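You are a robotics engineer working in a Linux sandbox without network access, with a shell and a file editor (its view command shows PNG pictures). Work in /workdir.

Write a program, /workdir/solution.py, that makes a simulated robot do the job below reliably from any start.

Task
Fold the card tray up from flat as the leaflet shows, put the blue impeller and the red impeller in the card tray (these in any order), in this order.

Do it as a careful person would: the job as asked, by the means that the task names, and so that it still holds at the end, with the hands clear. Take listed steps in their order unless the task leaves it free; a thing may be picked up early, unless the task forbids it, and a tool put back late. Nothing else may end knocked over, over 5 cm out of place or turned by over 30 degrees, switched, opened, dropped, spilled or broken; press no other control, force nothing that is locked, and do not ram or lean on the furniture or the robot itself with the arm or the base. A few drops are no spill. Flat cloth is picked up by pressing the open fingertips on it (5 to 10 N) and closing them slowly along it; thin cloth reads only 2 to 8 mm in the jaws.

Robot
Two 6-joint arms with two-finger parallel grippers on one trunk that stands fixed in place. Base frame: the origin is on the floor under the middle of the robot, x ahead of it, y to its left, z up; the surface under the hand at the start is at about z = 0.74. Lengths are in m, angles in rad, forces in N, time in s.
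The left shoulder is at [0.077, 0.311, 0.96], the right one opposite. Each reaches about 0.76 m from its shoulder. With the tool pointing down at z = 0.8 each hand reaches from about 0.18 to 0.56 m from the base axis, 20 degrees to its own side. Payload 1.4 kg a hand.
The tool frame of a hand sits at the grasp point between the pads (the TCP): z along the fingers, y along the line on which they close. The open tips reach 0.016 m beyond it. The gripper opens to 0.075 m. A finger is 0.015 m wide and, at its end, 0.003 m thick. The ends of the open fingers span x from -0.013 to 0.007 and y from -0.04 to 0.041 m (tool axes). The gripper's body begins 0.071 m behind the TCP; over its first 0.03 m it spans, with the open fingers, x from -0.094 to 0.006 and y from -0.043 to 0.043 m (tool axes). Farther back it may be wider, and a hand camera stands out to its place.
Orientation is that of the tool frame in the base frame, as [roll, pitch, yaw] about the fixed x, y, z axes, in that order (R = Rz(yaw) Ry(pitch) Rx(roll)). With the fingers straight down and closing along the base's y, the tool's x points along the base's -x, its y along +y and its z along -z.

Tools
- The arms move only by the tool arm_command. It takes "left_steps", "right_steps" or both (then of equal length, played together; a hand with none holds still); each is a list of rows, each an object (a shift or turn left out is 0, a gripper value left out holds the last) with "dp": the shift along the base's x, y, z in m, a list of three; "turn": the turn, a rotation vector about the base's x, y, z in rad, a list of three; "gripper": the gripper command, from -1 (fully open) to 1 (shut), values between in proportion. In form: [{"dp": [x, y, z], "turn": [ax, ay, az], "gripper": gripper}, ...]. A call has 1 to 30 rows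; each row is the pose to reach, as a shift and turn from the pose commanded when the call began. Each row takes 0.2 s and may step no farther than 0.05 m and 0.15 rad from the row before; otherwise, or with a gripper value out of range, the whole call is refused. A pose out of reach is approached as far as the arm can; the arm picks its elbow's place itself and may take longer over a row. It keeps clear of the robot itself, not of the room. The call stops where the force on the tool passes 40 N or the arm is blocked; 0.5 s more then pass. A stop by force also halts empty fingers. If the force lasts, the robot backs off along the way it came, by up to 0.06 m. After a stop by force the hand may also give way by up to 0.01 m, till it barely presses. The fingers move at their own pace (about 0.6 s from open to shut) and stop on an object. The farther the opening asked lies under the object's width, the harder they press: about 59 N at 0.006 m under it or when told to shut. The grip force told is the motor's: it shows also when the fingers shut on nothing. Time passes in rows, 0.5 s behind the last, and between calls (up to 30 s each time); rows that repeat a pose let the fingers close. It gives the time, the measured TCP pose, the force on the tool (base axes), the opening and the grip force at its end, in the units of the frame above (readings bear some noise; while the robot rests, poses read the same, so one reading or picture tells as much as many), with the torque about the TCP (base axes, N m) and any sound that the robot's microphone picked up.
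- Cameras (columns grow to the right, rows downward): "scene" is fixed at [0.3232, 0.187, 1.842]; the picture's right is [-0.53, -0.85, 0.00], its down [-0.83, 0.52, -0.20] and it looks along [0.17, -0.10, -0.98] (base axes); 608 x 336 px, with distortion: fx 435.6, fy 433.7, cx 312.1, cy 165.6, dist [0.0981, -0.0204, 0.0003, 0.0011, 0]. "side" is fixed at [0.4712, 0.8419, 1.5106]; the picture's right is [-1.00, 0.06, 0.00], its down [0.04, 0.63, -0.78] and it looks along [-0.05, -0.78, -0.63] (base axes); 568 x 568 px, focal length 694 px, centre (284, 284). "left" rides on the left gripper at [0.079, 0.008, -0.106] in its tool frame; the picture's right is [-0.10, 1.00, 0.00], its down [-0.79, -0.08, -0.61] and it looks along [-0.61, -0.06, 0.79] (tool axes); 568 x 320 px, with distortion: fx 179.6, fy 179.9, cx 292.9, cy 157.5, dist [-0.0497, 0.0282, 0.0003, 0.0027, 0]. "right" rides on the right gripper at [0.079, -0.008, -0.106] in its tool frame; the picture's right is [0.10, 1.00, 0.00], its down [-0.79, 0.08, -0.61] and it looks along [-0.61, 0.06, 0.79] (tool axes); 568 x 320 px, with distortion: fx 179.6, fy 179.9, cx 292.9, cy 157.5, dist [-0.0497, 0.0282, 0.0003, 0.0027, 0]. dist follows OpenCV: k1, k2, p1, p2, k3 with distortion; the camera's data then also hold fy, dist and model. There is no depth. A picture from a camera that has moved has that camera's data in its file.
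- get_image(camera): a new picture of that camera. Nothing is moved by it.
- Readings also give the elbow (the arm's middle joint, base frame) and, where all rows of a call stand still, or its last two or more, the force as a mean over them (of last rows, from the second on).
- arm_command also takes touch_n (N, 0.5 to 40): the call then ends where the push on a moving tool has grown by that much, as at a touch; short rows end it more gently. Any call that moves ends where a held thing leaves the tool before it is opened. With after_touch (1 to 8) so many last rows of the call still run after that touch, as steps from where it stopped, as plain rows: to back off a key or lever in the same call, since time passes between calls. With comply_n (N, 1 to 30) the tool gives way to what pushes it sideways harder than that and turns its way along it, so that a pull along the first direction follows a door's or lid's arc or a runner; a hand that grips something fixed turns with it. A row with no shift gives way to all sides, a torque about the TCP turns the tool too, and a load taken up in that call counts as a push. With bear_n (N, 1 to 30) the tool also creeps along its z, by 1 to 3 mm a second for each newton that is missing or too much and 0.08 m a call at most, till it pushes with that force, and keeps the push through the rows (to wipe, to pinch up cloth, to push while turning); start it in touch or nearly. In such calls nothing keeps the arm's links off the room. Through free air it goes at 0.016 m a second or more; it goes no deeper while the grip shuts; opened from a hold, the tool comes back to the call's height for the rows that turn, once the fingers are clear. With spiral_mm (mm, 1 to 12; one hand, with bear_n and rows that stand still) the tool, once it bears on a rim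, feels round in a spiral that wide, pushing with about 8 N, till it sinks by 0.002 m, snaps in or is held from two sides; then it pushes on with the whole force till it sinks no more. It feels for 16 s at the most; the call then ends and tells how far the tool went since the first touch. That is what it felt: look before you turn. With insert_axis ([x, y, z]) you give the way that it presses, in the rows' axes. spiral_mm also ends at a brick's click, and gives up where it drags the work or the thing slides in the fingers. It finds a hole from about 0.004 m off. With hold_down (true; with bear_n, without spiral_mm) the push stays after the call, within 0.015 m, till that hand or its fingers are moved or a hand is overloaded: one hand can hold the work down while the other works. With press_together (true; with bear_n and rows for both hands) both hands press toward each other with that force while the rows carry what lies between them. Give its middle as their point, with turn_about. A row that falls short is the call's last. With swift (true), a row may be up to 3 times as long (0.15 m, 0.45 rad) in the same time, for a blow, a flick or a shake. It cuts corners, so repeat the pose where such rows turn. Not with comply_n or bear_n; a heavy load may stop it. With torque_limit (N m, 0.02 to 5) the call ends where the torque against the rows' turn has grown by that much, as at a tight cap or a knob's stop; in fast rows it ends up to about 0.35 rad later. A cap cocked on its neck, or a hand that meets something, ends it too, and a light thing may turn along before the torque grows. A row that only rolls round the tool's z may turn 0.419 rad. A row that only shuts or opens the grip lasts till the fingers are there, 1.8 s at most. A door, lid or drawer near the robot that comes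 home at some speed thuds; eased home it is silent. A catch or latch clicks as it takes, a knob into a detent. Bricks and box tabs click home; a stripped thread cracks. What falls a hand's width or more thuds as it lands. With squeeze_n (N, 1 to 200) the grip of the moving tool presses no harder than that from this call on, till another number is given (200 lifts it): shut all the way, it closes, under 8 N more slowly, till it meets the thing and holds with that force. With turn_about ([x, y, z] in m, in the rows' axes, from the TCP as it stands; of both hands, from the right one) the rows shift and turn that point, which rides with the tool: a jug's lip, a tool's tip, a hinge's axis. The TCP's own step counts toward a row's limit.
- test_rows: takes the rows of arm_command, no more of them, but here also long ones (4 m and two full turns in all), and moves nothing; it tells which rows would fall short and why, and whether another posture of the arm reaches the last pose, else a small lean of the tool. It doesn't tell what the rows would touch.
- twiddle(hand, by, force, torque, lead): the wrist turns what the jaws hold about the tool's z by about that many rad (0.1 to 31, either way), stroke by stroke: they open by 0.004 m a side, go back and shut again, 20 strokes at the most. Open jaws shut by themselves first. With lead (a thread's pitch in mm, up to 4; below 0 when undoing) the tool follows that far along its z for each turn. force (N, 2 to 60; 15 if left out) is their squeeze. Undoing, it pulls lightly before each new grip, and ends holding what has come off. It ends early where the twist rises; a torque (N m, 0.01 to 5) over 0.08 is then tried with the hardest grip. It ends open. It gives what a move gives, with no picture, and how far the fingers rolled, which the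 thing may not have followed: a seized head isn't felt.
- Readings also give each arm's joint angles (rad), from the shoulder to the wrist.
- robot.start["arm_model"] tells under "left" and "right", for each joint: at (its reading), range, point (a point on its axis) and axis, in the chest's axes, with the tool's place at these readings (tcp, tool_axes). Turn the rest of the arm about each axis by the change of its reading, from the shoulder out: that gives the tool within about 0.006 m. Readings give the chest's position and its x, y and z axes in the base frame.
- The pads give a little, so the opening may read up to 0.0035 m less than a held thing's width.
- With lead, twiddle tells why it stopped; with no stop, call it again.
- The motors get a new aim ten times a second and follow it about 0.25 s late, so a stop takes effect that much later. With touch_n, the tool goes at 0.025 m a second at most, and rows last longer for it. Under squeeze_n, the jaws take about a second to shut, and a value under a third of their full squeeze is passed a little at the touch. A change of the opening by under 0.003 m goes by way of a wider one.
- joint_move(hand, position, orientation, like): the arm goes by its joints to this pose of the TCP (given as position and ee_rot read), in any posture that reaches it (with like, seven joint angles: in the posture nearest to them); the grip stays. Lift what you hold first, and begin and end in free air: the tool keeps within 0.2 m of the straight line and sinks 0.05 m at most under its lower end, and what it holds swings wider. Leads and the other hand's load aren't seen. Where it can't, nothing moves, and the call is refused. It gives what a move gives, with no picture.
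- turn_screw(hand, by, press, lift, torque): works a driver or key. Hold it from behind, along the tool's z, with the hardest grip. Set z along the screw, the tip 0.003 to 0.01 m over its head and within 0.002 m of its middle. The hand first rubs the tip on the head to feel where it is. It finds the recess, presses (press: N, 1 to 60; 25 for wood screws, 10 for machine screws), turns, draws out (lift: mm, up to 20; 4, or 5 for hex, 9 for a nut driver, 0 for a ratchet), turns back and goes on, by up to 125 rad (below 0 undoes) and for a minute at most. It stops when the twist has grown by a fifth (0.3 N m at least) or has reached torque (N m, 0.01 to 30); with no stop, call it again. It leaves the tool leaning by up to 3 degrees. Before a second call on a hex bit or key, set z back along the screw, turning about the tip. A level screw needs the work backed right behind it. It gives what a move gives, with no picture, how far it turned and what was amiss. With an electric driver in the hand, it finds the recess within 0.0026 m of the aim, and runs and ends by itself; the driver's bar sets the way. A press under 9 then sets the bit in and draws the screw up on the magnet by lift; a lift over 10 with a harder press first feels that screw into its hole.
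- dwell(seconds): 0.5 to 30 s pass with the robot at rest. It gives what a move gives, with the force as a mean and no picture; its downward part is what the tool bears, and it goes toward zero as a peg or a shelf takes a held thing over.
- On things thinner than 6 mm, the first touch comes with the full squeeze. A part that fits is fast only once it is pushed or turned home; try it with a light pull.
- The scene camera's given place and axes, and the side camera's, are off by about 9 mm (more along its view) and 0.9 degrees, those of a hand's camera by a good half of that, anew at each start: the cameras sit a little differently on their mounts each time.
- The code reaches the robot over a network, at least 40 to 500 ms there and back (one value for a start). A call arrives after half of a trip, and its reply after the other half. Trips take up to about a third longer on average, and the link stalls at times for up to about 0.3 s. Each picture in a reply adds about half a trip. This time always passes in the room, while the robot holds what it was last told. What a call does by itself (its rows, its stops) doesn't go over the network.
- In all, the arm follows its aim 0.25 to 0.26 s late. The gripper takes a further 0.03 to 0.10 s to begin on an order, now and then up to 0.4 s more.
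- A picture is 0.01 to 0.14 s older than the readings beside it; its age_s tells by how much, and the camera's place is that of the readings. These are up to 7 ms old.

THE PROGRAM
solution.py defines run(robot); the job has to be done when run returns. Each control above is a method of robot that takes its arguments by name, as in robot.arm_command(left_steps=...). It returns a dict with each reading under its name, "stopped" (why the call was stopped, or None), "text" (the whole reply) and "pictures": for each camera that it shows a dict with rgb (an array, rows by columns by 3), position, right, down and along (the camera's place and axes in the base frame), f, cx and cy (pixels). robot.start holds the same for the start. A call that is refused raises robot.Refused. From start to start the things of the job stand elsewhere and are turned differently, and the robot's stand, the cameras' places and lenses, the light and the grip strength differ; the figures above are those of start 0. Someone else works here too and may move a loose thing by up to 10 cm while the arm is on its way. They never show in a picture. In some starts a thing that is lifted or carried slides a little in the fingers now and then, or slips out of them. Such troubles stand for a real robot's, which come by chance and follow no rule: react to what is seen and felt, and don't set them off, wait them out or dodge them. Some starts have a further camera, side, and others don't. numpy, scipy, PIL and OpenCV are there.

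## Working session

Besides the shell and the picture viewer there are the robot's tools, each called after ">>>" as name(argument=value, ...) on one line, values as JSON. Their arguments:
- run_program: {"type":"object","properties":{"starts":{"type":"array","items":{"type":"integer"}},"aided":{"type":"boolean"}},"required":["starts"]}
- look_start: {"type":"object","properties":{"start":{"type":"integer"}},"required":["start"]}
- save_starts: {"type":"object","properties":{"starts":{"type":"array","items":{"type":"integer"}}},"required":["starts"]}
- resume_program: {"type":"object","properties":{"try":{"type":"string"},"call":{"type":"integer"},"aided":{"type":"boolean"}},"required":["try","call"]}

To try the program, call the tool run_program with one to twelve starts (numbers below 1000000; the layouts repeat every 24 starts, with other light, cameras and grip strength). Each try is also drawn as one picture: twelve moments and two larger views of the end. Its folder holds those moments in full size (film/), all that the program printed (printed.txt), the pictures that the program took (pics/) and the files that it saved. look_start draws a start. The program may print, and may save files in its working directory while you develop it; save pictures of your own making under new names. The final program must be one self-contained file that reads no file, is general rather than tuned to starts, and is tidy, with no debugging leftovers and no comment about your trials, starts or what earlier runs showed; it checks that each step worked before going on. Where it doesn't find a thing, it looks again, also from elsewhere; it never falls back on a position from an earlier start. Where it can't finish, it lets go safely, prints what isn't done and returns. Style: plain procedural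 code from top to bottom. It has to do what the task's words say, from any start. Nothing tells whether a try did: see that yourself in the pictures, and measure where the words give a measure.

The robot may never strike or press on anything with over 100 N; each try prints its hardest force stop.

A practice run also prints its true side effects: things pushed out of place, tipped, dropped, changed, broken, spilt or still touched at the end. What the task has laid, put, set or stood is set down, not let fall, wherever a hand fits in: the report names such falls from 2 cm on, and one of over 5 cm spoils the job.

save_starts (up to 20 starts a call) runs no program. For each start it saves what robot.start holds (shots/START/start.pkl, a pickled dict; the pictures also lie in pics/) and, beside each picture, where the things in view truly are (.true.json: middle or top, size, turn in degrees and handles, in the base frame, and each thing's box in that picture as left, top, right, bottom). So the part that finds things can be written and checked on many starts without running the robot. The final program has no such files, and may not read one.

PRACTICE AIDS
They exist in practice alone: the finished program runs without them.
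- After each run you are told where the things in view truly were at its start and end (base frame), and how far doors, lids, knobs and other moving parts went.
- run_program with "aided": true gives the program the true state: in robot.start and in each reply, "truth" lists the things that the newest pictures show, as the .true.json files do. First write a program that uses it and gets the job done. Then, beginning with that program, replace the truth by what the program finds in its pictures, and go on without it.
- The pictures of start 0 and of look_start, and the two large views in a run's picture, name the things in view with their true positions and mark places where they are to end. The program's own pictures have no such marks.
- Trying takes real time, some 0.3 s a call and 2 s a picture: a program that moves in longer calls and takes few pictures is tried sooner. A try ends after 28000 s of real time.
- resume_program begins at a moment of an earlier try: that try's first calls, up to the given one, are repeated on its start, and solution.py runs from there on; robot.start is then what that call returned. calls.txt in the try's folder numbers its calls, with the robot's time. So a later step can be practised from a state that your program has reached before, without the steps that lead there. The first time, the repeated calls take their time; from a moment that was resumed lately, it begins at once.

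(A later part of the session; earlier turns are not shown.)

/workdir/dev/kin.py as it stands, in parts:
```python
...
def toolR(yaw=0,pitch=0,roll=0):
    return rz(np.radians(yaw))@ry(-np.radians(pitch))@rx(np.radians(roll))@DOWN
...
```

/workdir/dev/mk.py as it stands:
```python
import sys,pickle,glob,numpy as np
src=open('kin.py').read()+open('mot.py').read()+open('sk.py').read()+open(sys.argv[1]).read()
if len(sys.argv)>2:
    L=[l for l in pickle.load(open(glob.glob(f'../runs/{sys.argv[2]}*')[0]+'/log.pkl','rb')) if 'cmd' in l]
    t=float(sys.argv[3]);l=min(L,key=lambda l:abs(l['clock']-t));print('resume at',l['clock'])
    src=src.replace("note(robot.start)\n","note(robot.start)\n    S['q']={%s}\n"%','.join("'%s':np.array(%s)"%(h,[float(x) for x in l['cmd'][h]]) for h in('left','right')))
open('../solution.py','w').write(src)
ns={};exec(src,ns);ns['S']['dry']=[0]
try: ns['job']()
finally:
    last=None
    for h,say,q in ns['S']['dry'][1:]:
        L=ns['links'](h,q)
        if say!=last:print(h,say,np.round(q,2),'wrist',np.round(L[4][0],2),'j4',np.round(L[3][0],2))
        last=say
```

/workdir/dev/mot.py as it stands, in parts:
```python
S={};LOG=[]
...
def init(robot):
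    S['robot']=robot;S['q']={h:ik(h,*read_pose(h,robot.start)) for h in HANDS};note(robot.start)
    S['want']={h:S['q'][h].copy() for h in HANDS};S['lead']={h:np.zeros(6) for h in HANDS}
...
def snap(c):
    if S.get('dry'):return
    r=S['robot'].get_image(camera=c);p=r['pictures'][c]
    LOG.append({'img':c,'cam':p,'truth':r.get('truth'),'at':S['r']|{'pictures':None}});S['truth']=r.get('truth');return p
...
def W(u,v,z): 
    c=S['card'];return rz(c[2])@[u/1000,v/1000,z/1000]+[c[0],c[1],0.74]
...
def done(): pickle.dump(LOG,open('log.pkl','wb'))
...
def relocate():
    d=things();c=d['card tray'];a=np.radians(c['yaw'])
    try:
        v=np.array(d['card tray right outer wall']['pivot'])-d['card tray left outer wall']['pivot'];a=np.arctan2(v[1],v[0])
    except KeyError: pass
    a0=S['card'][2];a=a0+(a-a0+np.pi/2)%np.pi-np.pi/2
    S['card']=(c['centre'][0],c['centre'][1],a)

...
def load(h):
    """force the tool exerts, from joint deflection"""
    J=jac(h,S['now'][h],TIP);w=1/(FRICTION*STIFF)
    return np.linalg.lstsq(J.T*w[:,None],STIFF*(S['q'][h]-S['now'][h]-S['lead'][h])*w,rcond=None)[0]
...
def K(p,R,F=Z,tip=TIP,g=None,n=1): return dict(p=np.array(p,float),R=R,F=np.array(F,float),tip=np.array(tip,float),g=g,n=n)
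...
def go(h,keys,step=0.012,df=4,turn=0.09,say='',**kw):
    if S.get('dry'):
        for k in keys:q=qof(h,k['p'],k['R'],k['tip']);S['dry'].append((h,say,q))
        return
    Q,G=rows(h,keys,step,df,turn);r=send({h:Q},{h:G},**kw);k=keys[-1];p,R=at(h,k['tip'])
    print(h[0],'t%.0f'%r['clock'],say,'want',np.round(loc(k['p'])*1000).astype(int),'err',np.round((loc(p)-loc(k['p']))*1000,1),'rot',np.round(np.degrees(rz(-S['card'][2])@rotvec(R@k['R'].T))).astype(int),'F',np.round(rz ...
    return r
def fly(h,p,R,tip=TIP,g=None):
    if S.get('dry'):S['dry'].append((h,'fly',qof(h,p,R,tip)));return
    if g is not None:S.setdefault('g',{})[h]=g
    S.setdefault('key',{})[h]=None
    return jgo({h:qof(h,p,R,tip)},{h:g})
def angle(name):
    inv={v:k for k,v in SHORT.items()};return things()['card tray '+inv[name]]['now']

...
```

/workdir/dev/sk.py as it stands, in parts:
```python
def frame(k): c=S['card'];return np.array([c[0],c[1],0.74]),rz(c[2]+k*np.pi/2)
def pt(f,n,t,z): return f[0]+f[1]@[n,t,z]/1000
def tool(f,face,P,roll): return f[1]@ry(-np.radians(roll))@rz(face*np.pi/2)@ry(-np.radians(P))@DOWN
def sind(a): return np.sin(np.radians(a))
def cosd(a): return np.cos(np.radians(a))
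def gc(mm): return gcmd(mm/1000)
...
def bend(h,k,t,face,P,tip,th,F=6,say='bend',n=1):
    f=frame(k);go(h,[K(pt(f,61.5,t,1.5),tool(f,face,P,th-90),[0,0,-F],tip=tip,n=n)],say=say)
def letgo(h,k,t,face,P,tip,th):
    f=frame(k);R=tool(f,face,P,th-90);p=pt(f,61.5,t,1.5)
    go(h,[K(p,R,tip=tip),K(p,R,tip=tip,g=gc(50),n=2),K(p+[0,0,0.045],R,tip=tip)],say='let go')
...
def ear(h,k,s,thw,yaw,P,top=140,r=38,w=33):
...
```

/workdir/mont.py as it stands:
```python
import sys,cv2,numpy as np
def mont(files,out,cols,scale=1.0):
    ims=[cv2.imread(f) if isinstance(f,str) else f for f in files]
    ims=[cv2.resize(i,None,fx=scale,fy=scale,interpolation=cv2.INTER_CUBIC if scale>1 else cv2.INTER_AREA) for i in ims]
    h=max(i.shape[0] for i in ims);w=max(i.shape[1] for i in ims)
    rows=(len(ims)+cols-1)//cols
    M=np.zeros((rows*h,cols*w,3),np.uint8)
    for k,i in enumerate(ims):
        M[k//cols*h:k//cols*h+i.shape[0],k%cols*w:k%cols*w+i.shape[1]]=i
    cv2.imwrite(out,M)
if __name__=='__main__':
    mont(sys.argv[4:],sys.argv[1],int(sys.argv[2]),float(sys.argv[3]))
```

View /workdir/runs/014_start16/film.png

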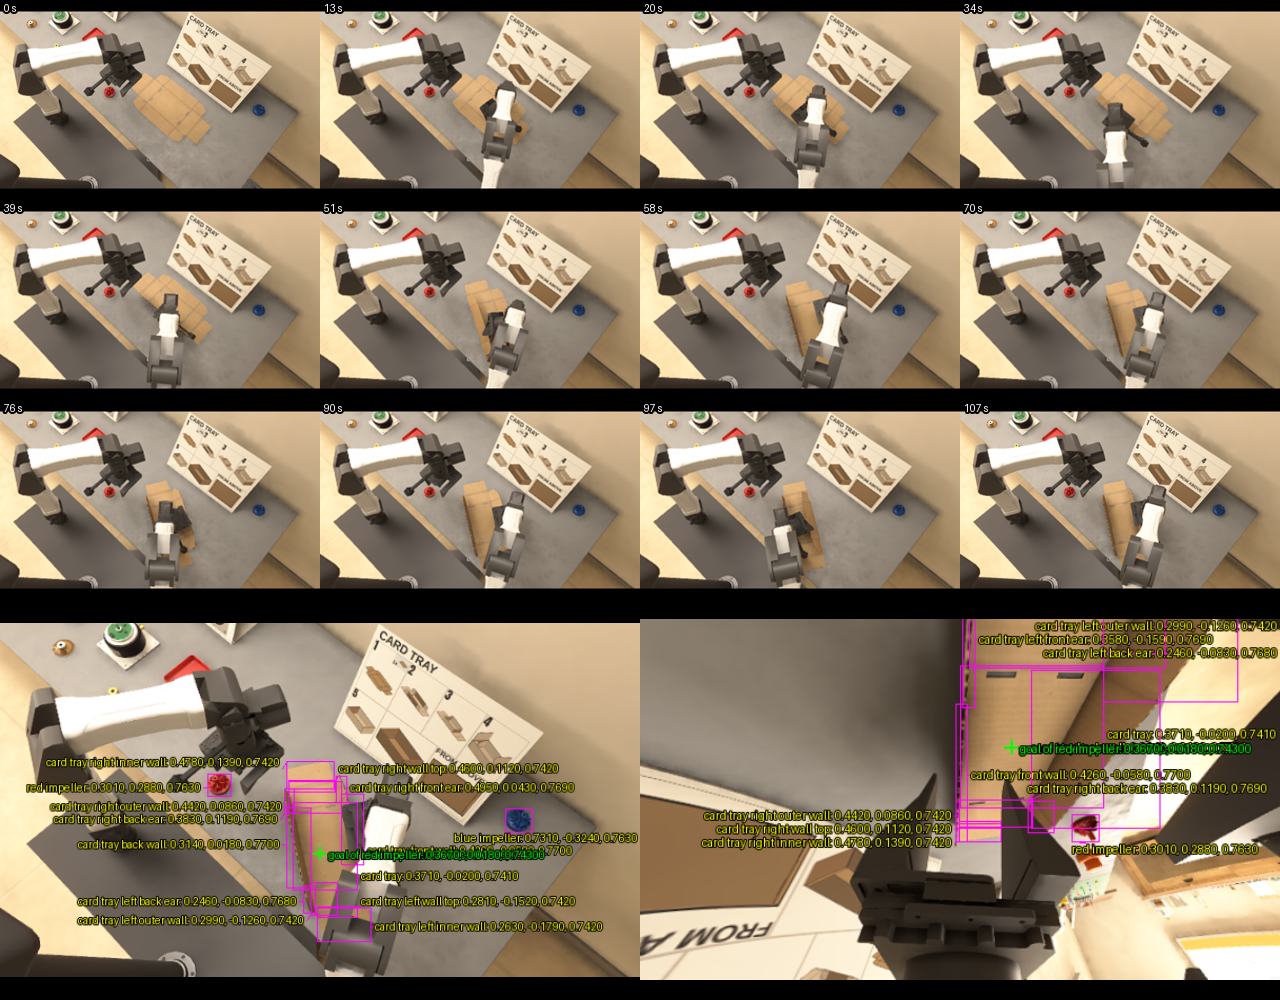

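```bash
cd /workdir; ls runs/014_start16/* ; cat runs/014_start16/calls.txt | tail -30
```

```text
runs/014_start16/calls.txt
runs/014_start16/film.png
runs/014_start16/log.pkl
runs/014_start16/printed.txt
runs/014_start16/solution.py

runs/014_start16/film:
00_0s.png
01_13s.png
02_20s.png
03_34s.png
04_39s.png
05_51s.png
06_58s.png
07_70s.png
08_76s.png
09_90s.png
10_97s.png
11_107s.png

runs/014_start16/pics:
061_right.json
061_right.png
063_side.json
063_side.png
17 38.9 s arm_command
18 39.9 s arm_command
19 42.4 s arm_command
20 45.2 s arm_command
21 50.9 s dwell
22 51.0 s get_image
23 55.6 s arm_command
24 57.6 s arm_command
25 60.7 s arm_command
26 61.9 s arm_command
27 64.1 s arm_command
28 66.3 s arm_command
29 68.4 s arm_command
30 70.4 s arm_command
31 71.7 s arm_command
32 73.8 s arm_command
33 76.1 s arm_command
34 78.2 s arm_command
35 80.8 s arm_command
36 83.5 s arm_command
37 84.7 s arm_command
38 87.5 s arm_command
39 90.0 s arm_command
40 92.6 s arm_command
41 93.7 s arm_command
42 96.5 s arm_command
43 102.2 s dwell
44 102.3 s get_image
45 107.1 s arm_command
46 107.2 s get_image
```

```bash
cd /workdir/dev; cat > e12.py <<'E'
def ang(name,dry): return dry if S.get('dry') else angle(name)
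def reloc():
    if not S.get('dry'):relocate()
def job():
    S['card']=(0.371,-0.02,np.radians(56));reloc()
    S['g']={'right':1,'left':-1}
    h,k,t,face,P='right',3,-40,1,15
    f=frame(k);R=tool(f,face,P,-10);up=f[1]@[sind(10),0,cosd(10)];tip=np.array([-1,0,16])/1000-R.T@up*(58-26)/1000
    bend(h,k,t,face,P,tip,82,F=0)
    S['card']=(0.41,-0.04,np.radians(72));bend(h,k,t,face,P,tip,82,F=0,say='slid')
    letgo(h,k,t,face,P,tip,78)
    reloc()
    fly('right',W(-150,0,140),toolR(25,20),g=1)
    f=frame(2);R=f[1]@tool((0,np.eye(3)),1,10,-20)
    fly('left',pt(f,-45,0,110),R,g=1)
    go('left',[K(pt(f,-45,0,15),R),K(pt(f,-45,0,1),R),K(pt(f,-45,0,2),R,[0,0,-20])],df=7,step=0.02,say='hold')
    snap('side')
    ear('right',2,1,78,130,25)
    snap('side');snap('left')
    ear('right',2,-1,78,130,25)
    snap('side');snap('left')
def run(robot):
    init(robot)
    try: job()
    finally: done()
E
python3 mk.py e12.py 014 102.2
```

```text
resume at 102.2
right bend [0.47 0.66 1.72 0.57 0.3  0.48] wrist [ 0.42 -0.12  0.96] j4 [ 0.41 -0.12  1.03]
right slid [0.4  0.87 1.33 0.84 0.35 0.84] wrist [ 0.49 -0.12  0.96] j4 [ 0.48 -0.12  1.03]
right let go [0.38 0.94 1.22 0.95 0.39 0.86] wrist [ 0.5  -0.13  0.96] j4 [ 0.5  -0.13  1.03]
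right fly [0.34 0.08 2.09 0.61 0.09 0.1 ] wrist [ 0.35 -0.2   1.07] j4 [ 0.32 -0.21  1.13]
left hold [-0.81  1.12  0.97  1.03  0.36  0.43] wrist [ 0.41 -0.06  0.93] j4 [ 0.41 -0.06  1.01]
right fly [0.24 0.41 1.95 0.33 0.11 0.14] wrist [ 0.42 -0.21  1.  ] j4 [ 0.39 -0.22  1.07]
right ear90 [0.24 0.53 2.02 0.15 0.11 0.14] wrist [ 0.42 -0.21  0.95] j4 [ 0.39 -0.22  1.02]
right ear top [ 0.42  0.42  2.12  0.14  0.04 -0.02] wrist [ 0.38 -0.16  0.96] j4 [ 0.35 -0.17  1.03]
right ear free [ 0.44  0.45  2.08  0.16  0.03 -0.04] wrist [ 0.38 -0.15  0.96] j4 [ 0.35 -0.16  1.03]
right fly [ 0.66 -0.03  2.5   0.24 -0.06 -0.24] wrist [ 0.25 -0.15  1.  ] j4 [ 0.23 -0.17  1.07]
right ear90 [ 0.66  0.15  2.58 -0.03 -0.06 -0.24] wrist [ 0.25 -0.15  0.95] j4 [ 0.23 -0.17  1.02]
right ear top [ 0.56  0.3   2.31  0.09 -0.02 -0.14] wrist [ 0.32 -0.14  0.96] j4 [ 0.29 -0.16  1.03]
right ear free [ 0.59  0.32  2.28  0.1  -0.03 -0.17] wrist [ 0.32 -0.13  0.96] j4 [ 0.29 -0.14  1.03]
```

```bash
cd /workdir/dev; sed -i 's/,1,10,-20)/,1,10,20)/' e12.py; python3 mk.py e12.py 014 102.2 | grep left
```

```text
left hold [-0.56  0.85  1.5   0.49 -0.32  0.28] wrist [0.45 0.06 0.93] j4 [0.43 0.07 1.  ]
```

>>> resume_program(try="014_start16", call=43, aided=true)

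```text
start 16: the program crashed; ended at 129 s after 15 calls; force stops 0; side effects: sample tray is still touched; picture: runs/015_start16/film.png
truly, at the start (base frame, m): card tray middle [0.452, 0.013, 0.741], turned 90.0 degrees; blue impeller middle [0.731, -0.324, 0.763], turned 85.0 degrees; card tray inside top [0.448, 0.013, 0.743], turned 90.0 degrees; red impeller middle [0.301, 0.288, 0.763], turned 134.0 degrees; card tray right back ear middle [0.362, 0.135, 0.741], turned to 0.0 degrees (shut 90.0, open 0.0); card tray right wall top middle [0.451, 0.173, 0.741], turned to 0.0 degrees (shut 90.0, open 0.0); card tray right outer wall middle [0.451, 0.141, 0.741], turned to 0.0 degrees (shut 90.0, open 0.0); card tray right inner wall middle [0.45, 0.205, 0.741], turned to 0.0 degrees (shut 90.0, open 0.0); card tray back wall middle [0.361, 0.013, 0.741], turned to 0.0 degrees (shut 90.0, open 0.0); card tray right front ear middle [0.54, 0.136, 0.741], turned to 0.0 degrees (shut 90.0, open 0.0); new disc middle [0.46, 0.39, 0.748], turned -82.0 degrees; card tray left back ear middle [0.363, -0.11, 0.741], turned to 0.0 degrees (shut 90.0, open 0.0); card tray front wall middle [0.542, 0.014, 0.741], turned to 0.0 degrees (shut 90.0, open 0.0); card tray left outer wall middle [0.453, -0.114, 0.741], turned to 0.0 degrees (shut 90.0, open 0.0); card tray left wall top middle [0.453, -0.147, 0.741], turned to 0.0 degrees (shut 90.0, open 0.0); card tray left inner wall middle [0.453, -0.178, 0.741], turned to 0.0 degrees (shut 90.0, open 0.0)
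truly, at the end (base frame, m): card tray middle [0.409, -0.037, 0.741], turned 71.0 degrees; blue impeller middle [0.731, -0.324, 0.763], turned 85.0 degrees; card tray inside top [0.405, -0.035, 0.743], turned 71.0 degrees; red impeller middle [0.301, 0.288, 0.763], turned 134.0 degrees; card tray left back ear middle [0.305, -0.131, 0.768], turned to -0.2 degrees (shut 90.0, open 0.0); card tray right outer wall middle [0.45, 0.084, 0.742], turned to 0.6 degrees (shut 90.0, open 0.0); card tray back wall middle [0.344, -0.015, 0.77], turned to 77.0 degrees (shut 90.0, open 0.0); card tray front wall middle [0.478, -0.06, 0.768], turned to 66.0 degrees (shut 90.0, open 0.0); card tray right back ear middle [0.384, 0.101, 0.768], turned to -0.1 degrees (shut 90.0, open 0.0); card tray right front ear middle [0.517, 0.056, 0.767], turned to -0.4 degrees (shut 90.0, open 0.0); card tray right wall top middle [0.46, 0.115, 0.742], turned to -0.0 degrees (shut 90.0, open 0.0); card tray left outer wall middle [0.368, -0.157, 0.742], turned to 0.3 degrees (shut 90.0, open 0.0); card tray left wall top middle [0.357, -0.188, 0.742], turned to 0.1 degrees (shut 90.0, open 0.0); card tray left inner wall middle [0.347, -0.218, 0.742], turned to 0.1 degrees (shut 90.0, open 0.0); card tray right inner wall middle [0.47, 0.145, 0.743], turned to 0.0 degrees (shut 90.0, open 0.0); card tray left front ear middle [0.422, -0.146, 0.778], turned to 81.4 degrees (shut 90.0, open 0.0)
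truly, parts that move: card tray right back ear turns from 90 (shut) to 0 (open) degrees: 0 at the start, -0.1 to 0 on the way, -0.1 at the end; card tray right wall top turns from 90 (shut) to 0 (open) degrees: 0 at the start, 0 to 0 on the way, -0 at the end; card tray right outer wall turns from 90 (shut) to 0 (open) degrees: 0 at the start, 0 to 0.6 on the way, 0.6 at the end; card tray right inner wall turns from 90 (shut) to 0 (open) degrees: 0 at the start, 0 to 0 on the way, 0 at the end; card tray back wall turns from 90 (shut) to 0 (open) degrees: 0 at the start, 0 to 78 on the way, 77 at the end; card tray right front ear turns from 90 (shut) to 0 (open) degrees: 0 at the start, -0.4 to 0.2 on the way, -0.4 at the end; card tray left back ear turns from 90 (shut) to 0 (open) degrees: 0 at the start, -0.2 to 0 on the way, -0.2 at the end; card tray front wall turns from 90 (shut) to 0 (open) degrees: 0 at the start, 0 to 134.5 on the way, 66 at the end
r t105 bend want [-40 -62   1] err [ 0.4  1.1 -1.9] rot [0 0 0] F [0 0 0] gap 2.3/33 F=81 B=77 @[4 0 3] 55 1
r t107 slid want [-40 -61   1] err [0.1 2.6 0.3] rot [0 0 0] F [-1  0  1] gap 2.3/33 F=80 B=77 Ro=1 @[3 2 3] 71 1
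r t109 let go want [-40 -61  46] err [-1.7 -0.4  1.8] rot [0 0 0] F [ 0  0 -2] gap 49.9/0 F=78 B=77 @[3 2 2] 71 0
l t116 hold want [45  0  2] err [-2.1  3.1  1.7] rot [ 0  0 -1] F [  0   0 -20] gap 0.0/40 F=78 B=77 Ro=1 @[0 0 1] 71 0
r t121 ear90 want [-101  -31   42] err [ 4.3 -1.8  3.9] rot [-1 -1  0] F [2 0 0] gap 0.0/40 F=84 B=77 lf=102 Ro=1 @[0 0 1] 71 0
r t124 ear top want [-70 -40  40] err [  8.4 -12.6   6.1] rot [-3 -2  0] F [ 1 -1  0] gap 0.0/40 F=66 B=77 lf=152 Ro=1 @[0 0 1] 71 0
r t126 ear free want [-114  -35   96] err [ 0.2 -0.8  0.8] rot [0 0 0] F [ 0  0 -1] gap 0.0/41 F=66 B=77 lf=81 Ro=1 @[0 0 1] 71 0
   ** ["right hand out of reach, approached as far as the arm can: row 3 (row 3: the arm would meet the robot's body; short by 0.011 m and 0.0 rad)"]
Traceback (most recent call last):
  File "solution.py", line 299, in run
    try: job()
         ~~~^^
  File "solution.py", line 295, in job
    ear('right',2,-1,78,130,25)
    ~~~^^^^^^^^^^^^^^^^^^^^^^^^
  File "solution.py", line 272, in ear
    go(h,[k0]+[key(a,1.5+a/100) for a in np.linspace(0,90,7)],say='ear90',step=0.015)
    ~~^^^^^^^^^^^^^^^^^^^^^^^^^^^^^^^^^^^^^^^^^^^^^^^^^^^^^^^^^^^^^^^^^^^^^^^^^^^^^^^
  File "solution.py", line 212, in go
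    Q,G=rows(h,keys,step,df,turn);r=send({h:Q},{h:G},**kw);k=keys[-1];p,R=at(h,k['tip'])
                                    ~~~~^^^^^^^^^^^^^^^^^^
  File "solution.py", line 93, in send
    raise RuntimeError('short')
RuntimeError: short
```

```bash
cd /workdir; ls runs/015_start16/pics runs/015_start16/film; cat runs/015_start16/calls.txt | tail -16; python3 mont.py v/a.png 2 1 runs/015_start16/pics/*side.png runs/015_start16/pics/*left.png runs/015_start16/film/11*.png
```

```text
runs/015_start16/film:
00_51s.png
01_58s.png
02_64s.png
03_70s.png
04_76s.png
05_83s.png
06_97s.png
07_102s.png
08_109s.png
09_116s.png
10_124s.png
11_129s.png

runs/015_start16/pics:
071_side.json
071_side.png
077_side.json
077_side.png
078_left.json
078_left.png
43 102.2 s dwell
44 104.8 s arm_command
45 106.7 s arm_command
46 109.2 s arm_command
47 111.6 s arm_command
48 114.0 s arm_command
49 116.5 s arm_command
50 116.6 s get_image
51 118.2 s arm_command
52 121.2 s arm_command
53 123.9 s arm_command
54 125.8 s arm_command
55 126.0 s get_image
56 126.3 s get_image
57 128.0 s arm_command
58 129.2 s arm_command
```

View /workdir/v/a.png

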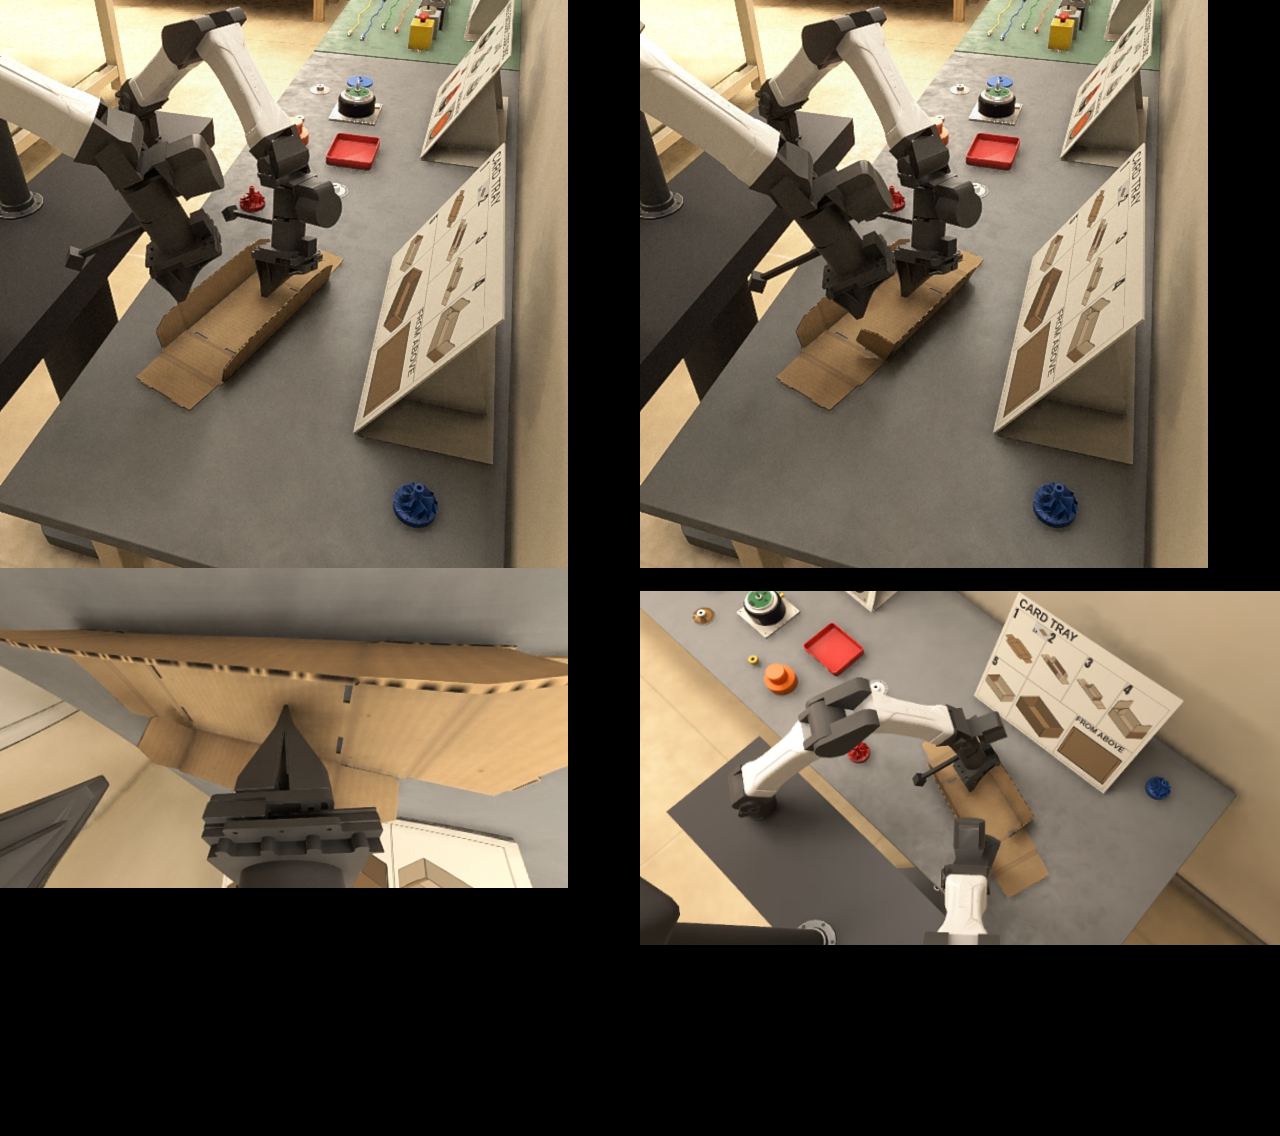

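```bash
cd /workdir/dev; cat >> sk.py <<'E'
def ear2(h,k,s,thw,yaw,P,w=28,d=36,back=18):
    f=frame(k);R=f[1]@toolR(yaw,P);up=np.array([0,s*cosd(thw),sind(thw)]);m=np.array([0,-s*sind(thw),cosd(thw)]);n=np.array([1,0,0])
    def key(x,y,Fx=0,Fy=0,**kw): return K(pt(f,*(np.array([94.9,s*61.5,1.5])+up*w+n*x+m*y)),R,f[1]@(n*Fx+m*Fy),**kw)
    k0=key(38,-28);fly(h,k0['p']+[0,0,0.05],R,g=1)
    go(h,[k0,key(38,-8,0,1),key(36,15,-0.5,1.5),key(25,d-4,-1.5,1),key(8,d,-2,0.3)],say='ear90',step=0.015)
    go(h,[key(-back,d,-2.2,0),key(-back,d,-2.2,0,n=6)],say='ear top')
    k1=key(28,d)
    go(h,[key(5,d,-0.5,0),k1,K(k1['p']+[0,0,0.055],R)],say='ear free',step=0.02)
def flap(h,k,face,P,sig=20,t=0):
    f=frame(k);R=lambda r:tool(f,face,P,r);tB=lambda g:np.array([-1,-face*g/2,16])/1000;tA=lambda g:np.array([-1,face*g/2,16])/1000
    def key(n,z,Fn=0,Fz=0,r=-sig,tip=tB(50),**kw): return K(pt(f,n,t,z),R(r),f[1]@[Fn,0,Fz],tip=tip,**kw)
    fly(h,pt(f,232,t,70),R(-sig),tip=tB(50),g=gc(50))
    go(h,[key(232,15),key(232,0),key(230,0,0,-4)],say='table')
    go(h,[key(219,0,-3,-4),key(219,0,-6,-4),key(219,1,-5,0,n=2)],say='edge')
    arc=lambda a:key(98.2+121*cosd(a),1.5+121*sind(a),-5*cosd(a)-min(1.5,a/8)*sind(a),-5*sind(a)+min(1.5,a/8)*cosd(a))
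    go(h,[arc(a) for a in(3,6,10,15)],say='lift')
    go(h,[arc(a) for a in(20,25,30,35)],say='lift');snap('side')
    go(h,[key(170,74,-2.5,1),key(135,86,-2.2,0.8)],say='under')
    go(h,[key(100,95,-2.5,0)],say='up');snap('side')
    go(h,[key(75,90,-4,-2),key(58,75,-2,-4),key(54,66,-1,-5)],say='over');snap('side')
    go(h,[key(54,66,-1,-5,tip=tB(25),g=gc(25),n=2),key(54,66,-1,-5,tip=tB(0),g=1,n=2),key(54,68,-1,-5,r=0,tip=tB(0))],say='shut');snap('side')
    go(h,[key(51,68,-1,-5,r=0,tip=tA(30),g=gc(30),n=2),key(51,68,-1,-5,r=0,tip=tA(60),g=gc(60),n=2)],say='open')
    go(h,[key(53,42,0,-5,r=0,tip=tA(60))],say='down');snap('side')
    go(h,[key(64,27,0,-5,r=0,tip=tA(42),g=gc(40),n=3)],say='down');snap('side')
    go(h,[key(78,20,0,-3,r=0,tip=tA(24),g=gc(22),n=3)],say='down')
    go(h,[key(90,20,0,0,r=0,tip=tA(10),g=gc(4),n=4)],say='click');snap('side')
    go(h,[key(80,20,0,0,r=0,tip=tA(30),g=gc(30),n=3),key(80,100,r=0,tip=tA(30))],say='off');snap('side')
E
sed -i 's/def key(n,z,Fn=0,Fz=0,r=-sig,tip=tB(50),\*\*kw): return K(pt(f,n,t,z)/def key(u,z,Fn=0,Fz=0,r=-sig,tip=tB(50),**kw): return K(pt(f,u,t,z)/' sk.py
cat > e13.py <<'E'
def ang(name,dry): return dry if S.get('dry') else angle(name)
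def reloc():
    if not S.get('dry'):relocate()
def job():
    S['card']=(0.409,-0.037,np.radians(71));reloc()
    S['g']={'right':1,'left':1}
    ear2('right',2,1,78,130,15)
    ear2('right',2,-1,78,150,12)
    snap('side')
    flap('right',2,1,12)
def run(robot):
    init(robot)
    try: job()
    finally: done()
E
python3 mk.py e13.py 015 116.5
```

```text
resume at 116.5
right fly [0.24 0.55 1.73 0.59 0.09 0.13] wrist [ 0.45 -0.2   1.  ] j4 [ 0.43 -0.21  1.07]
right ear90 [0.24 0.65 1.8  0.42 0.09 0.13] wrist [ 0.45 -0.2   0.95] j4 [ 0.43 -0.21  1.02]
right ear top [ 0.45  0.58  1.85  0.44  0.03 -0.07] wrist [ 0.41 -0.13  0.96] j4 [ 0.39 -0.14  1.03]
right ear free [ 0.41  0.53  1.93  0.4   0.04 -0.03] wrist [ 0.4  -0.15  0.96] j4 [ 0.39 -0.16  1.03]
right fly [0.64 0.14 2.3  0.48 0.07 0.08] wrist [ 0.28 -0.13  1.  ] j4 [ 0.27 -0.14  1.07]
right ear90 [0.64 0.29 2.38 0.25 0.07 0.08] wrist [ 0.28 -0.13  0.95] j4 [ 0.27 -0.14  1.02]
right ear top [0.58 0.49 1.99 0.43 0.08 0.14] wrist [ 0.36 -0.1   0.96] j4 [ 0.35 -0.11  1.04]
right ear free [0.54 0.44 2.08 0.4  0.09 0.18] wrist [ 0.35 -0.12  0.96] j4 [ 0.34 -0.13  1.04]
right fly [-0.01  0.09  2.4   0.31  0.31 -0.39] wrist [ 0.32 -0.3   0.99] j4 [ 0.3  -0.3   1.06]
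right table [-0.01  0.28  2.48  0.05  0.31 -0.39] wrist [ 0.32 -0.3   0.94] j4 [ 0.3  -0.3   1.01]
right edge [ 0.03  0.35  2.48 -0.03  0.3  -0.43] wrist [ 0.33 -0.29  0.92] j4 [ 0.3  -0.29  0.99]
right lift [ 0.03  0.32  2.47  0.01  0.3  -0.43] wrist [ 0.33 -0.29  0.93] j4 [ 0.3  -0.29  1.  ]
right under [ 0.19  0.17  2.3   0.3   0.24 -0.58] wrist [ 0.35 -0.24  1.  ] j4 [ 0.32 -0.25  1.07]
right up [ 0.38  0.25  2.09  0.39  0.17 -0.76] wrist [ 0.37 -0.18  1.02] j4 [ 0.34 -0.19  1.09]
right over [ 0.43  0.32  2.03  0.38  0.15 -0.81] wrist [ 0.38 -0.15  1.01] j4 [ 0.35 -0.17  1.08]
right shut [ 0.45  0.4   2.04  0.28  0.15 -0.82] wrist [ 0.38 -0.15  0.99] j4 [ 0.35 -0.16  1.05]
right open [ 0.52  0.53  1.78  0.68 -0.1  -0.83] wrist [ 0.39 -0.11  0.99] j4 [ 0.38 -0.11  1.07]
right down [ 0.49  0.54  1.89  0.56 -0.1  -0.8 ] wrist [ 0.39 -0.12  0.97] j4 [ 0.38 -0.13  1.04]
right click [ 0.47  0.56  1.96  0.46 -0.09 -0.78] wrist [ 0.38 -0.14  0.95] j4 [ 0.37 -0.14  1.02]
right off [ 0.47  0.56  1.96  0.46 -0.09 -0.78] wrist [ 0.38 -0.14  0.95] j4 [ 0.37 -0.14  1.02]
```

>>> resume_program(try="015_start16", call=49, aided=true)

```text
start 16: the program crashed; ended at 141 s after 11 calls; force stops 1, the hardest at 40 N; side effects: sample tray is still touched; picture: runs/016_start16/film.png
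truly, at the start (base frame, m): card tray middle [0.452, 0.013, 0.741], turned 90.0 degrees; blue impeller middle [0.731, -0.324, 0.763], turned 85.0 degrees; card tray inside top [0.448, 0.013, 0.743], turned 90.0 degrees; red impeller middle [0.301, 0.288, 0.763], turned 134.0 degrees; card tray right back ear middle [0.362, 0.135, 0.741], turned to 0.0 degrees (shut 90.0, open 0.0); card tray right wall top middle [0.451, 0.173, 0.741], turned to 0.0 degrees (shut 90.0, open 0.0); card tray right outer wall middle [0.451, 0.141, 0.741], turned to 0.0 degrees (shut 90.0, open 0.0); card tray right inner wall middle [0.45, 0.205, 0.741], turned to 0.0 degrees (shut 90.0, open 0.0); card tray back wall middle [0.361, 0.013, 0.741], turned to 0.0 degrees (shut 90.0, open 0.0); card tray right front ear middle [0.54, 0.136, 0.741], turned to 0.0 degrees (shut 90.0, open 0.0); new disc middle [0.46, 0.39, 0.748], turned -82.0 degrees; card tray left back ear middle [0.363, -0.11, 0.741], turned to 0.0 degrees (shut 90.0, open 0.0); card tray front wall middle [0.542, 0.014, 0.741], turned to 0.0 degrees (shut 90.0, open 0.0); card tray left outer wall middle [0.453, -0.114, 0.741], turned to 0.0 degrees (shut 90.0, open 0.0); card tray left wall top middle [0.453, -0.147, 0.741], turned to 0.0 degrees (shut 90.0, open 0.0); card tray left inner wall middle [0.453, -0.178, 0.741], turned to 0.0 degrees (shut 90.0, open 0.0)
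truly, at the end (base frame, m): card tray middle [0.409, -0.038, 0.741], turned 72.0 degrees; blue impeller middle [0.731, -0.324, 0.763], turned 85.0 degrees; card tray inside top [0.406, -0.036, 0.743], turned 72.0 degrees; red impeller middle [0.301, 0.288, 0.763], turned 134.0 degrees; card tray left inner wall middle [0.349, -0.22, 0.742], turned to 0.1 degrees (shut 90.0, open 0.0); card tray left wall top middle [0.359, -0.189, 0.742], turned to 1.2 degrees (shut 90.0, open 0.0); card tray back wall middle [0.345, -0.016, 0.77], turned to 78.0 degrees (shut 90.0, open 0.0); card tray right outer wall middle [0.449, 0.083, 0.742], turned to 0.6 degrees (shut 90.0, open 0.0); card tray left outer wall middle [0.369, -0.159, 0.741], turned to -0.0 degrees (shut 90.0, open 0.0); card tray front wall middle [0.475, -0.06, 0.77], turned to 73.8 degrees (shut 90.0, open 0.0); card tray right back ear middle [0.384, 0.1, 0.769], turned to -0.1 degrees (shut 90.0, open 0.0); card tray right front ear middle [0.514, 0.057, 0.768], turned to -0.4 degrees (shut 90.0, open 0.0); card tray left back ear middle [0.307, -0.133, 0.769], turned to 1.0 degrees (shut 90.0, open 0.0); card tray right wall top middle [0.46, 0.114, 0.742], turned to -0.0 degrees (shut 90.0, open 0.0); card tray left front ear middle [0.419, -0.147, 0.776], turned to 77.8 degrees (shut 90.0, open 0.0); card tray right inner wall middle [0.47, 0.144, 0.743], turned to 0.0 degrees (shut 90.0, open 0.0)
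truly, parts that move: card tray right back ear turns from 90 (shut) to 0 (open) degrees: 0 at the start, -0.1 to 0 on the way, -0.1 at the end; card tray right wall top turns from 90 (shut) to 0 (open) degrees: 0 at the start, 0 to 0 on the way, -0 at the end; card tray right outer wall turns from 90 (shut) to 0 (open) degrees: 0 at the start, 0 to 0.9 on the way, 0.6 at the end; card tray right inner wall turns from 90 (shut) to 0 (open) degrees: 0 at the start, 0 to 0 on the way, 0 at the end; card tray back wall turns from 90 (shut) to 0 (open) degrees: 0 at the start, 0 to 121.2 on the way, 78 at the end; card tray right front ear turns from 90 (shut) to 0 (open) degrees: 0 at the start, -0.4 to 0 on the way, -0.4 at the end; card tray left back ear turns from 90 (shut) to 0 (open) degrees: 0 at the start, -0.2 to 9.2 on the way, 1 at the end; card tray front wall turns from 90 (shut) to 0 (open) degrees: 0 at the start, 0 to 134.5 on the way, 73.8 at the end
r t121 ear90 want [-103  -32   36] err [ 0.1 -0.2 -0. ] rot [0 0 0] F [2 0 1] gap 0.0/40 F=85 B=77 lf=103 Ro=1 @[0 0 1] 71 0
r t124 ear top want [-77 -32  36] err [ 6.5 -4.9  3.5] rot [-1 -1  0] F [2 0 0] gap 0.0/40 F=78 B=77 lf=144 Ro=1 @[0 0 1] 71 0
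r t126 ear free want [-123  -32   91] err [ 0.5 -0.2  0.8] rot [0 0 0] F [ 0  0 -1] gap 0.0/40 F=74 B=77 lf=78 Ro=1 @[0 0 1] 71 0
r t131 ear90 want [-103   32   36] err [-22.7  22.2  -3.8] rot [4 4 0] F [ 4 -3  0] gap 0.0/40 F=74 B=115 lf=78 lb=9 Lo=-3 Lt=2 Ro=1 @[0 0 3] 71 1
r t133 ear top want [-77  32  36] err [ 4.7 12.8  0.9] rot [ 3 -1  0] F [ 1 -2 -1] gap 0.0/40 F=74 B=121 lf=78 lb=1 Lt=1 Ro=1 @[1 0 1] 72 0
r t135 ear free want [-123   32   91] err [3.2 0.2 1.3] rot [ 1 -1  0] F [ 0 -1 -3] gap 0.0/41 F=74 B=78 lf=78 lb=1 Lt=1 Ro=1 @[ 1 -1  1] 72 0
STOP stopped in row 8 (right hand): the force on the tool passed its limit at 40 N (the readings are from after the stop); the commanded pose is now the measured one
   ** ['stopped in row 8 (right hand): the force on the tool passed its limit at 40 N (the readings are from after the stop); the commanded pose is now the measured one']
Traceback (most recent call last):
  File "solution.py", line 315, in run
    try: job()
         ~~~^^
  File "solution.py", line 312, in job
    flap('right',2,1,12)
    ~~~~^^^^^^^^^^^^^^^^
  File "solution.py", line 288, in flap
    go(h,[key(232,15),key(232,0),key(230,0,0,-4)],say='table')
    ~~^^^^^^^^^^^^^^^^^^^^^^^^^^^^^^^^^^^^^^^^^^^^^^^^^^^^^^^^
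  File "solution.py", line 212, in go
    Q,G=rows(h,keys,step,df,turn);r=send({h:Q},{h:G},**kw);k=keys[-1];p,R=at(h,k['tip'])
                                    ~~~~^^^^^^^^^^^^^^^^^^
  File "solution.py", line 93, in send
    raise RuntimeError('short')
RuntimeError: short
```

```bash
cd /workdir; cat > /tmp/lg.py <<'E'
import pickle,sys,glob,numpy as np
np.set_printoptions(precision=3,suppress=True,linewidth=200)
L=pickle.load(open(sorted(glob.glob('runs/*'))[-1]+'/log.pkl','rb'))
for l in L[-int(sys.argv[1]):]:
    if 'cmd' in l: print(l['clock'],l['right_position'],l['right_ee_rot'],l['right_ft_force'],l['right_wrist_torque'],l['right_joint angles'],l['cmd']['right'])
E
python3 /tmp/lg.py 4; python3 mont.py v/a.png 2 1 runs/016_start16/pics/*side.png runs/016_start16/film/11*.png runs/016_start16/film/10*.png
```

```text
135.2 [0.3374, -0.1403, 0.8477] [3.073, 0.241, -2.409] [0.0, 0.9, -2.0] [0.05, 0.0, -0.03] [0.49, 0.267, 0.0, 2.054, 0.602, 1.447, -0.239] [0.49  0.246 2.058 0.604 0.111 0.241]
138.3 [0.3367, -0.2362, 0.8363] [2.732, 0.201, 2.764] [2.5, 0.4, 0.4] [-0.06, 0.02, 0.04] [-0.009, 0.089, 0.0, 2.402, 0.314, 1.26, 0.379] [-0.019  0.083  2.404  0.308  0.321 -0.387]
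140.6 [0.3357, -0.2362, 0.7686] [2.73, 0.185, 2.76] [-0.5, 0.7, 1.1] [0.05, -0.03, 0.01] [-0.014, 0.333, 0.0, 2.484, 0.002, 1.253, 0.382] [-0.002  0.375  2.493 -0.017  0.29  -0.389]
```

View /workdir/runs/016_start16/film.png

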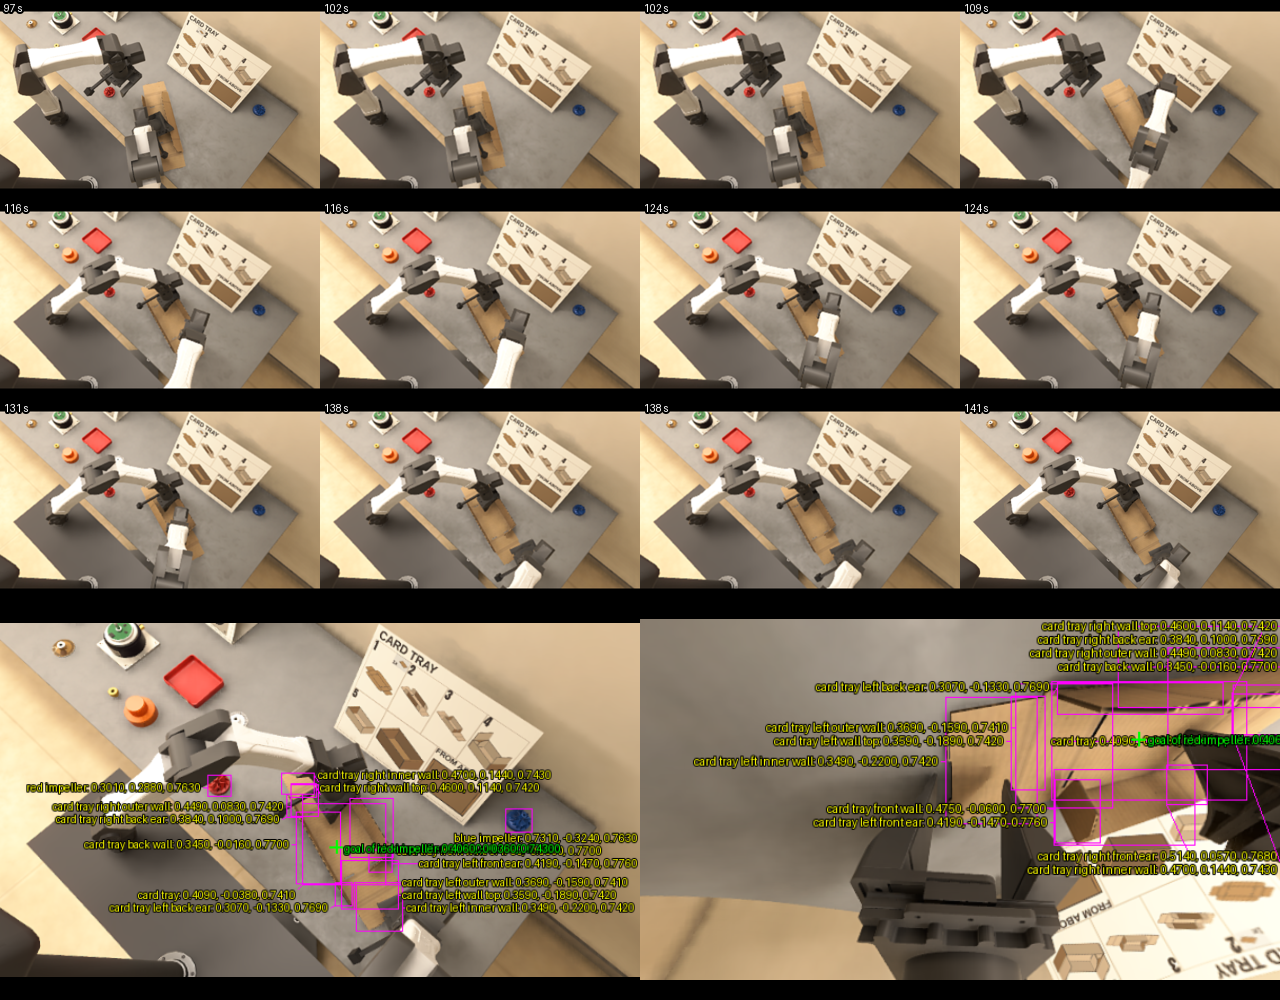

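```bash
cd /workdir/dev; cat >> sk.py <<'E'
def ear3(h,k,s,face,thw,sig=22,w=32,d=40,back=14):
    f=frame(k);ahead=s*face>0;R=tool(f,face,25 if ahead else 12,-sig);up=np.array([0,s*cosd(thw),sind(thw)]);m=np.array([0,-s*sind(thw),cosd(thw)]);n=np.array([1,0,0])
    def key(x,y,Fx=0,Fy=0,**kw): return K(pt(f,*(np.array([94.9,s*61.5,1.5])+up*w+n*x+m*y)),R,f[1]@(n*Fx+m*Fy),**kw)
    e=0 if ahead else -6
    k0=key(41,-32+e);fly(h,k0['p']+[0,0,0.05],R,g=1)
    go(h,[k0,key(41,-12+e,0,1),key(40,5+e,-0.3,1.5)],say='ear20',step=0.015)
    go(h,[key(35,20+e,-1,1.3)],say='ear45',step=0.015)
    go(h,[key(24,d-6+e,-1.5,1),key(8,d+e,-2,0.3)],say='ear90',step=0.015)
    go(h,[key(-back,d+e,-2.2,0),key(-back,d+e,-2.2,0,n=6)],say='ear top')
    k1=key(28,d+e)
    go(h,[key(5,d+e,-0.5,0),k1,K(k1['p']+[0,0,0.05],R)],say='ear free',step=0.02)
E
sed -i 's/go(h,\[key(232,15),key(232,0),key(230,0,0,-4)\],say=.table.)/go(h,[key(232,12),key(232,0,n=4),key(230,0,0,-4,n=2)],say="table")/' sk.py
sed -i "s/ear2('right',2,1,78,130,15)/ear3('right',2,1,1,78)/; s/ear2('right',2,-1,78,150,12)/ear3('right',2,-1,1,78)/" e13.py
python3 mk.py e13.py 015 116.5 | head -14
```

```text
resume at 116.5
right fly [ 0.12  0.34  2.16  0.06  0.17 -0.56] wrist [ 0.4  -0.26  0.99] j4 [ 0.36 -0.26  1.05]
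right ear20 [ 0.12  0.49  2.21 -0.14  0.17 -0.56] wrist [ 0.4  -0.26  0.94] j4 [ 0.36 -0.26  1.  ]
right ear45 [ 0.22  0.34  2.39 -0.18  0.12 -0.64] wrist [ 0.36 -0.24  0.95] j4 [ 0.32 -0.24  1.01]
right ear90 [ 0.27  0.32  2.41 -0.17  0.09 -0.69] wrist [ 0.35 -0.22  0.95] j4 [ 0.31 -0.23  1.01]
right ear top [ 0.38  0.37  2.32 -0.14  0.03 -0.78] wrist [ 0.35 -0.18  0.95] j4 [ 0.32 -0.2   1.01]
right ear free [ 0.34  0.33  2.38 -0.16  0.06 -0.74] wrist [ 0.35 -0.2   0.95] j4 [ 0.31 -0.21  1.01]
right fly [ 0.47 -0.11  2.65  0.17  0.16 -0.86] wrist [ 0.25 -0.2   0.99] j4 [ 0.22 -0.22  1.06]
right ear20 [ 0.47  0.12  2.73 -0.14  0.16 -0.86] wrist [ 0.25 -0.2   0.94] j4 [ 0.22 -0.22  1.01]
right ear45 [ 0.34  0.2   2.55 -0.03  0.21 -0.73] wrist [ 0.3  -0.22  0.95] j4 [ 0.27 -0.23  1.02]
right ear90 [ 0.34  0.24  2.47  0.01  0.21 -0.73] wrist [ 0.31 -0.21  0.95] j4 [ 0.29 -0.22  1.02]
right ear top [ 0.43  0.32  2.35  0.04  0.18 -0.81] wrist [ 0.33 -0.18  0.95] j4 [ 0.3  -0.19  1.02]
right ear free [ 0.38  0.28  2.4   0.03  0.2  -0.77] wrist [ 0.33 -0.19  0.95] j4 [ 0.3  -0.21  1.02]
right fly [-0.01  0.09  2.4   0.31  0.31 -0.39] wrist [ 0.32 -0.3   0.99] j4 [ 0.3  -0.3   1.06]
```

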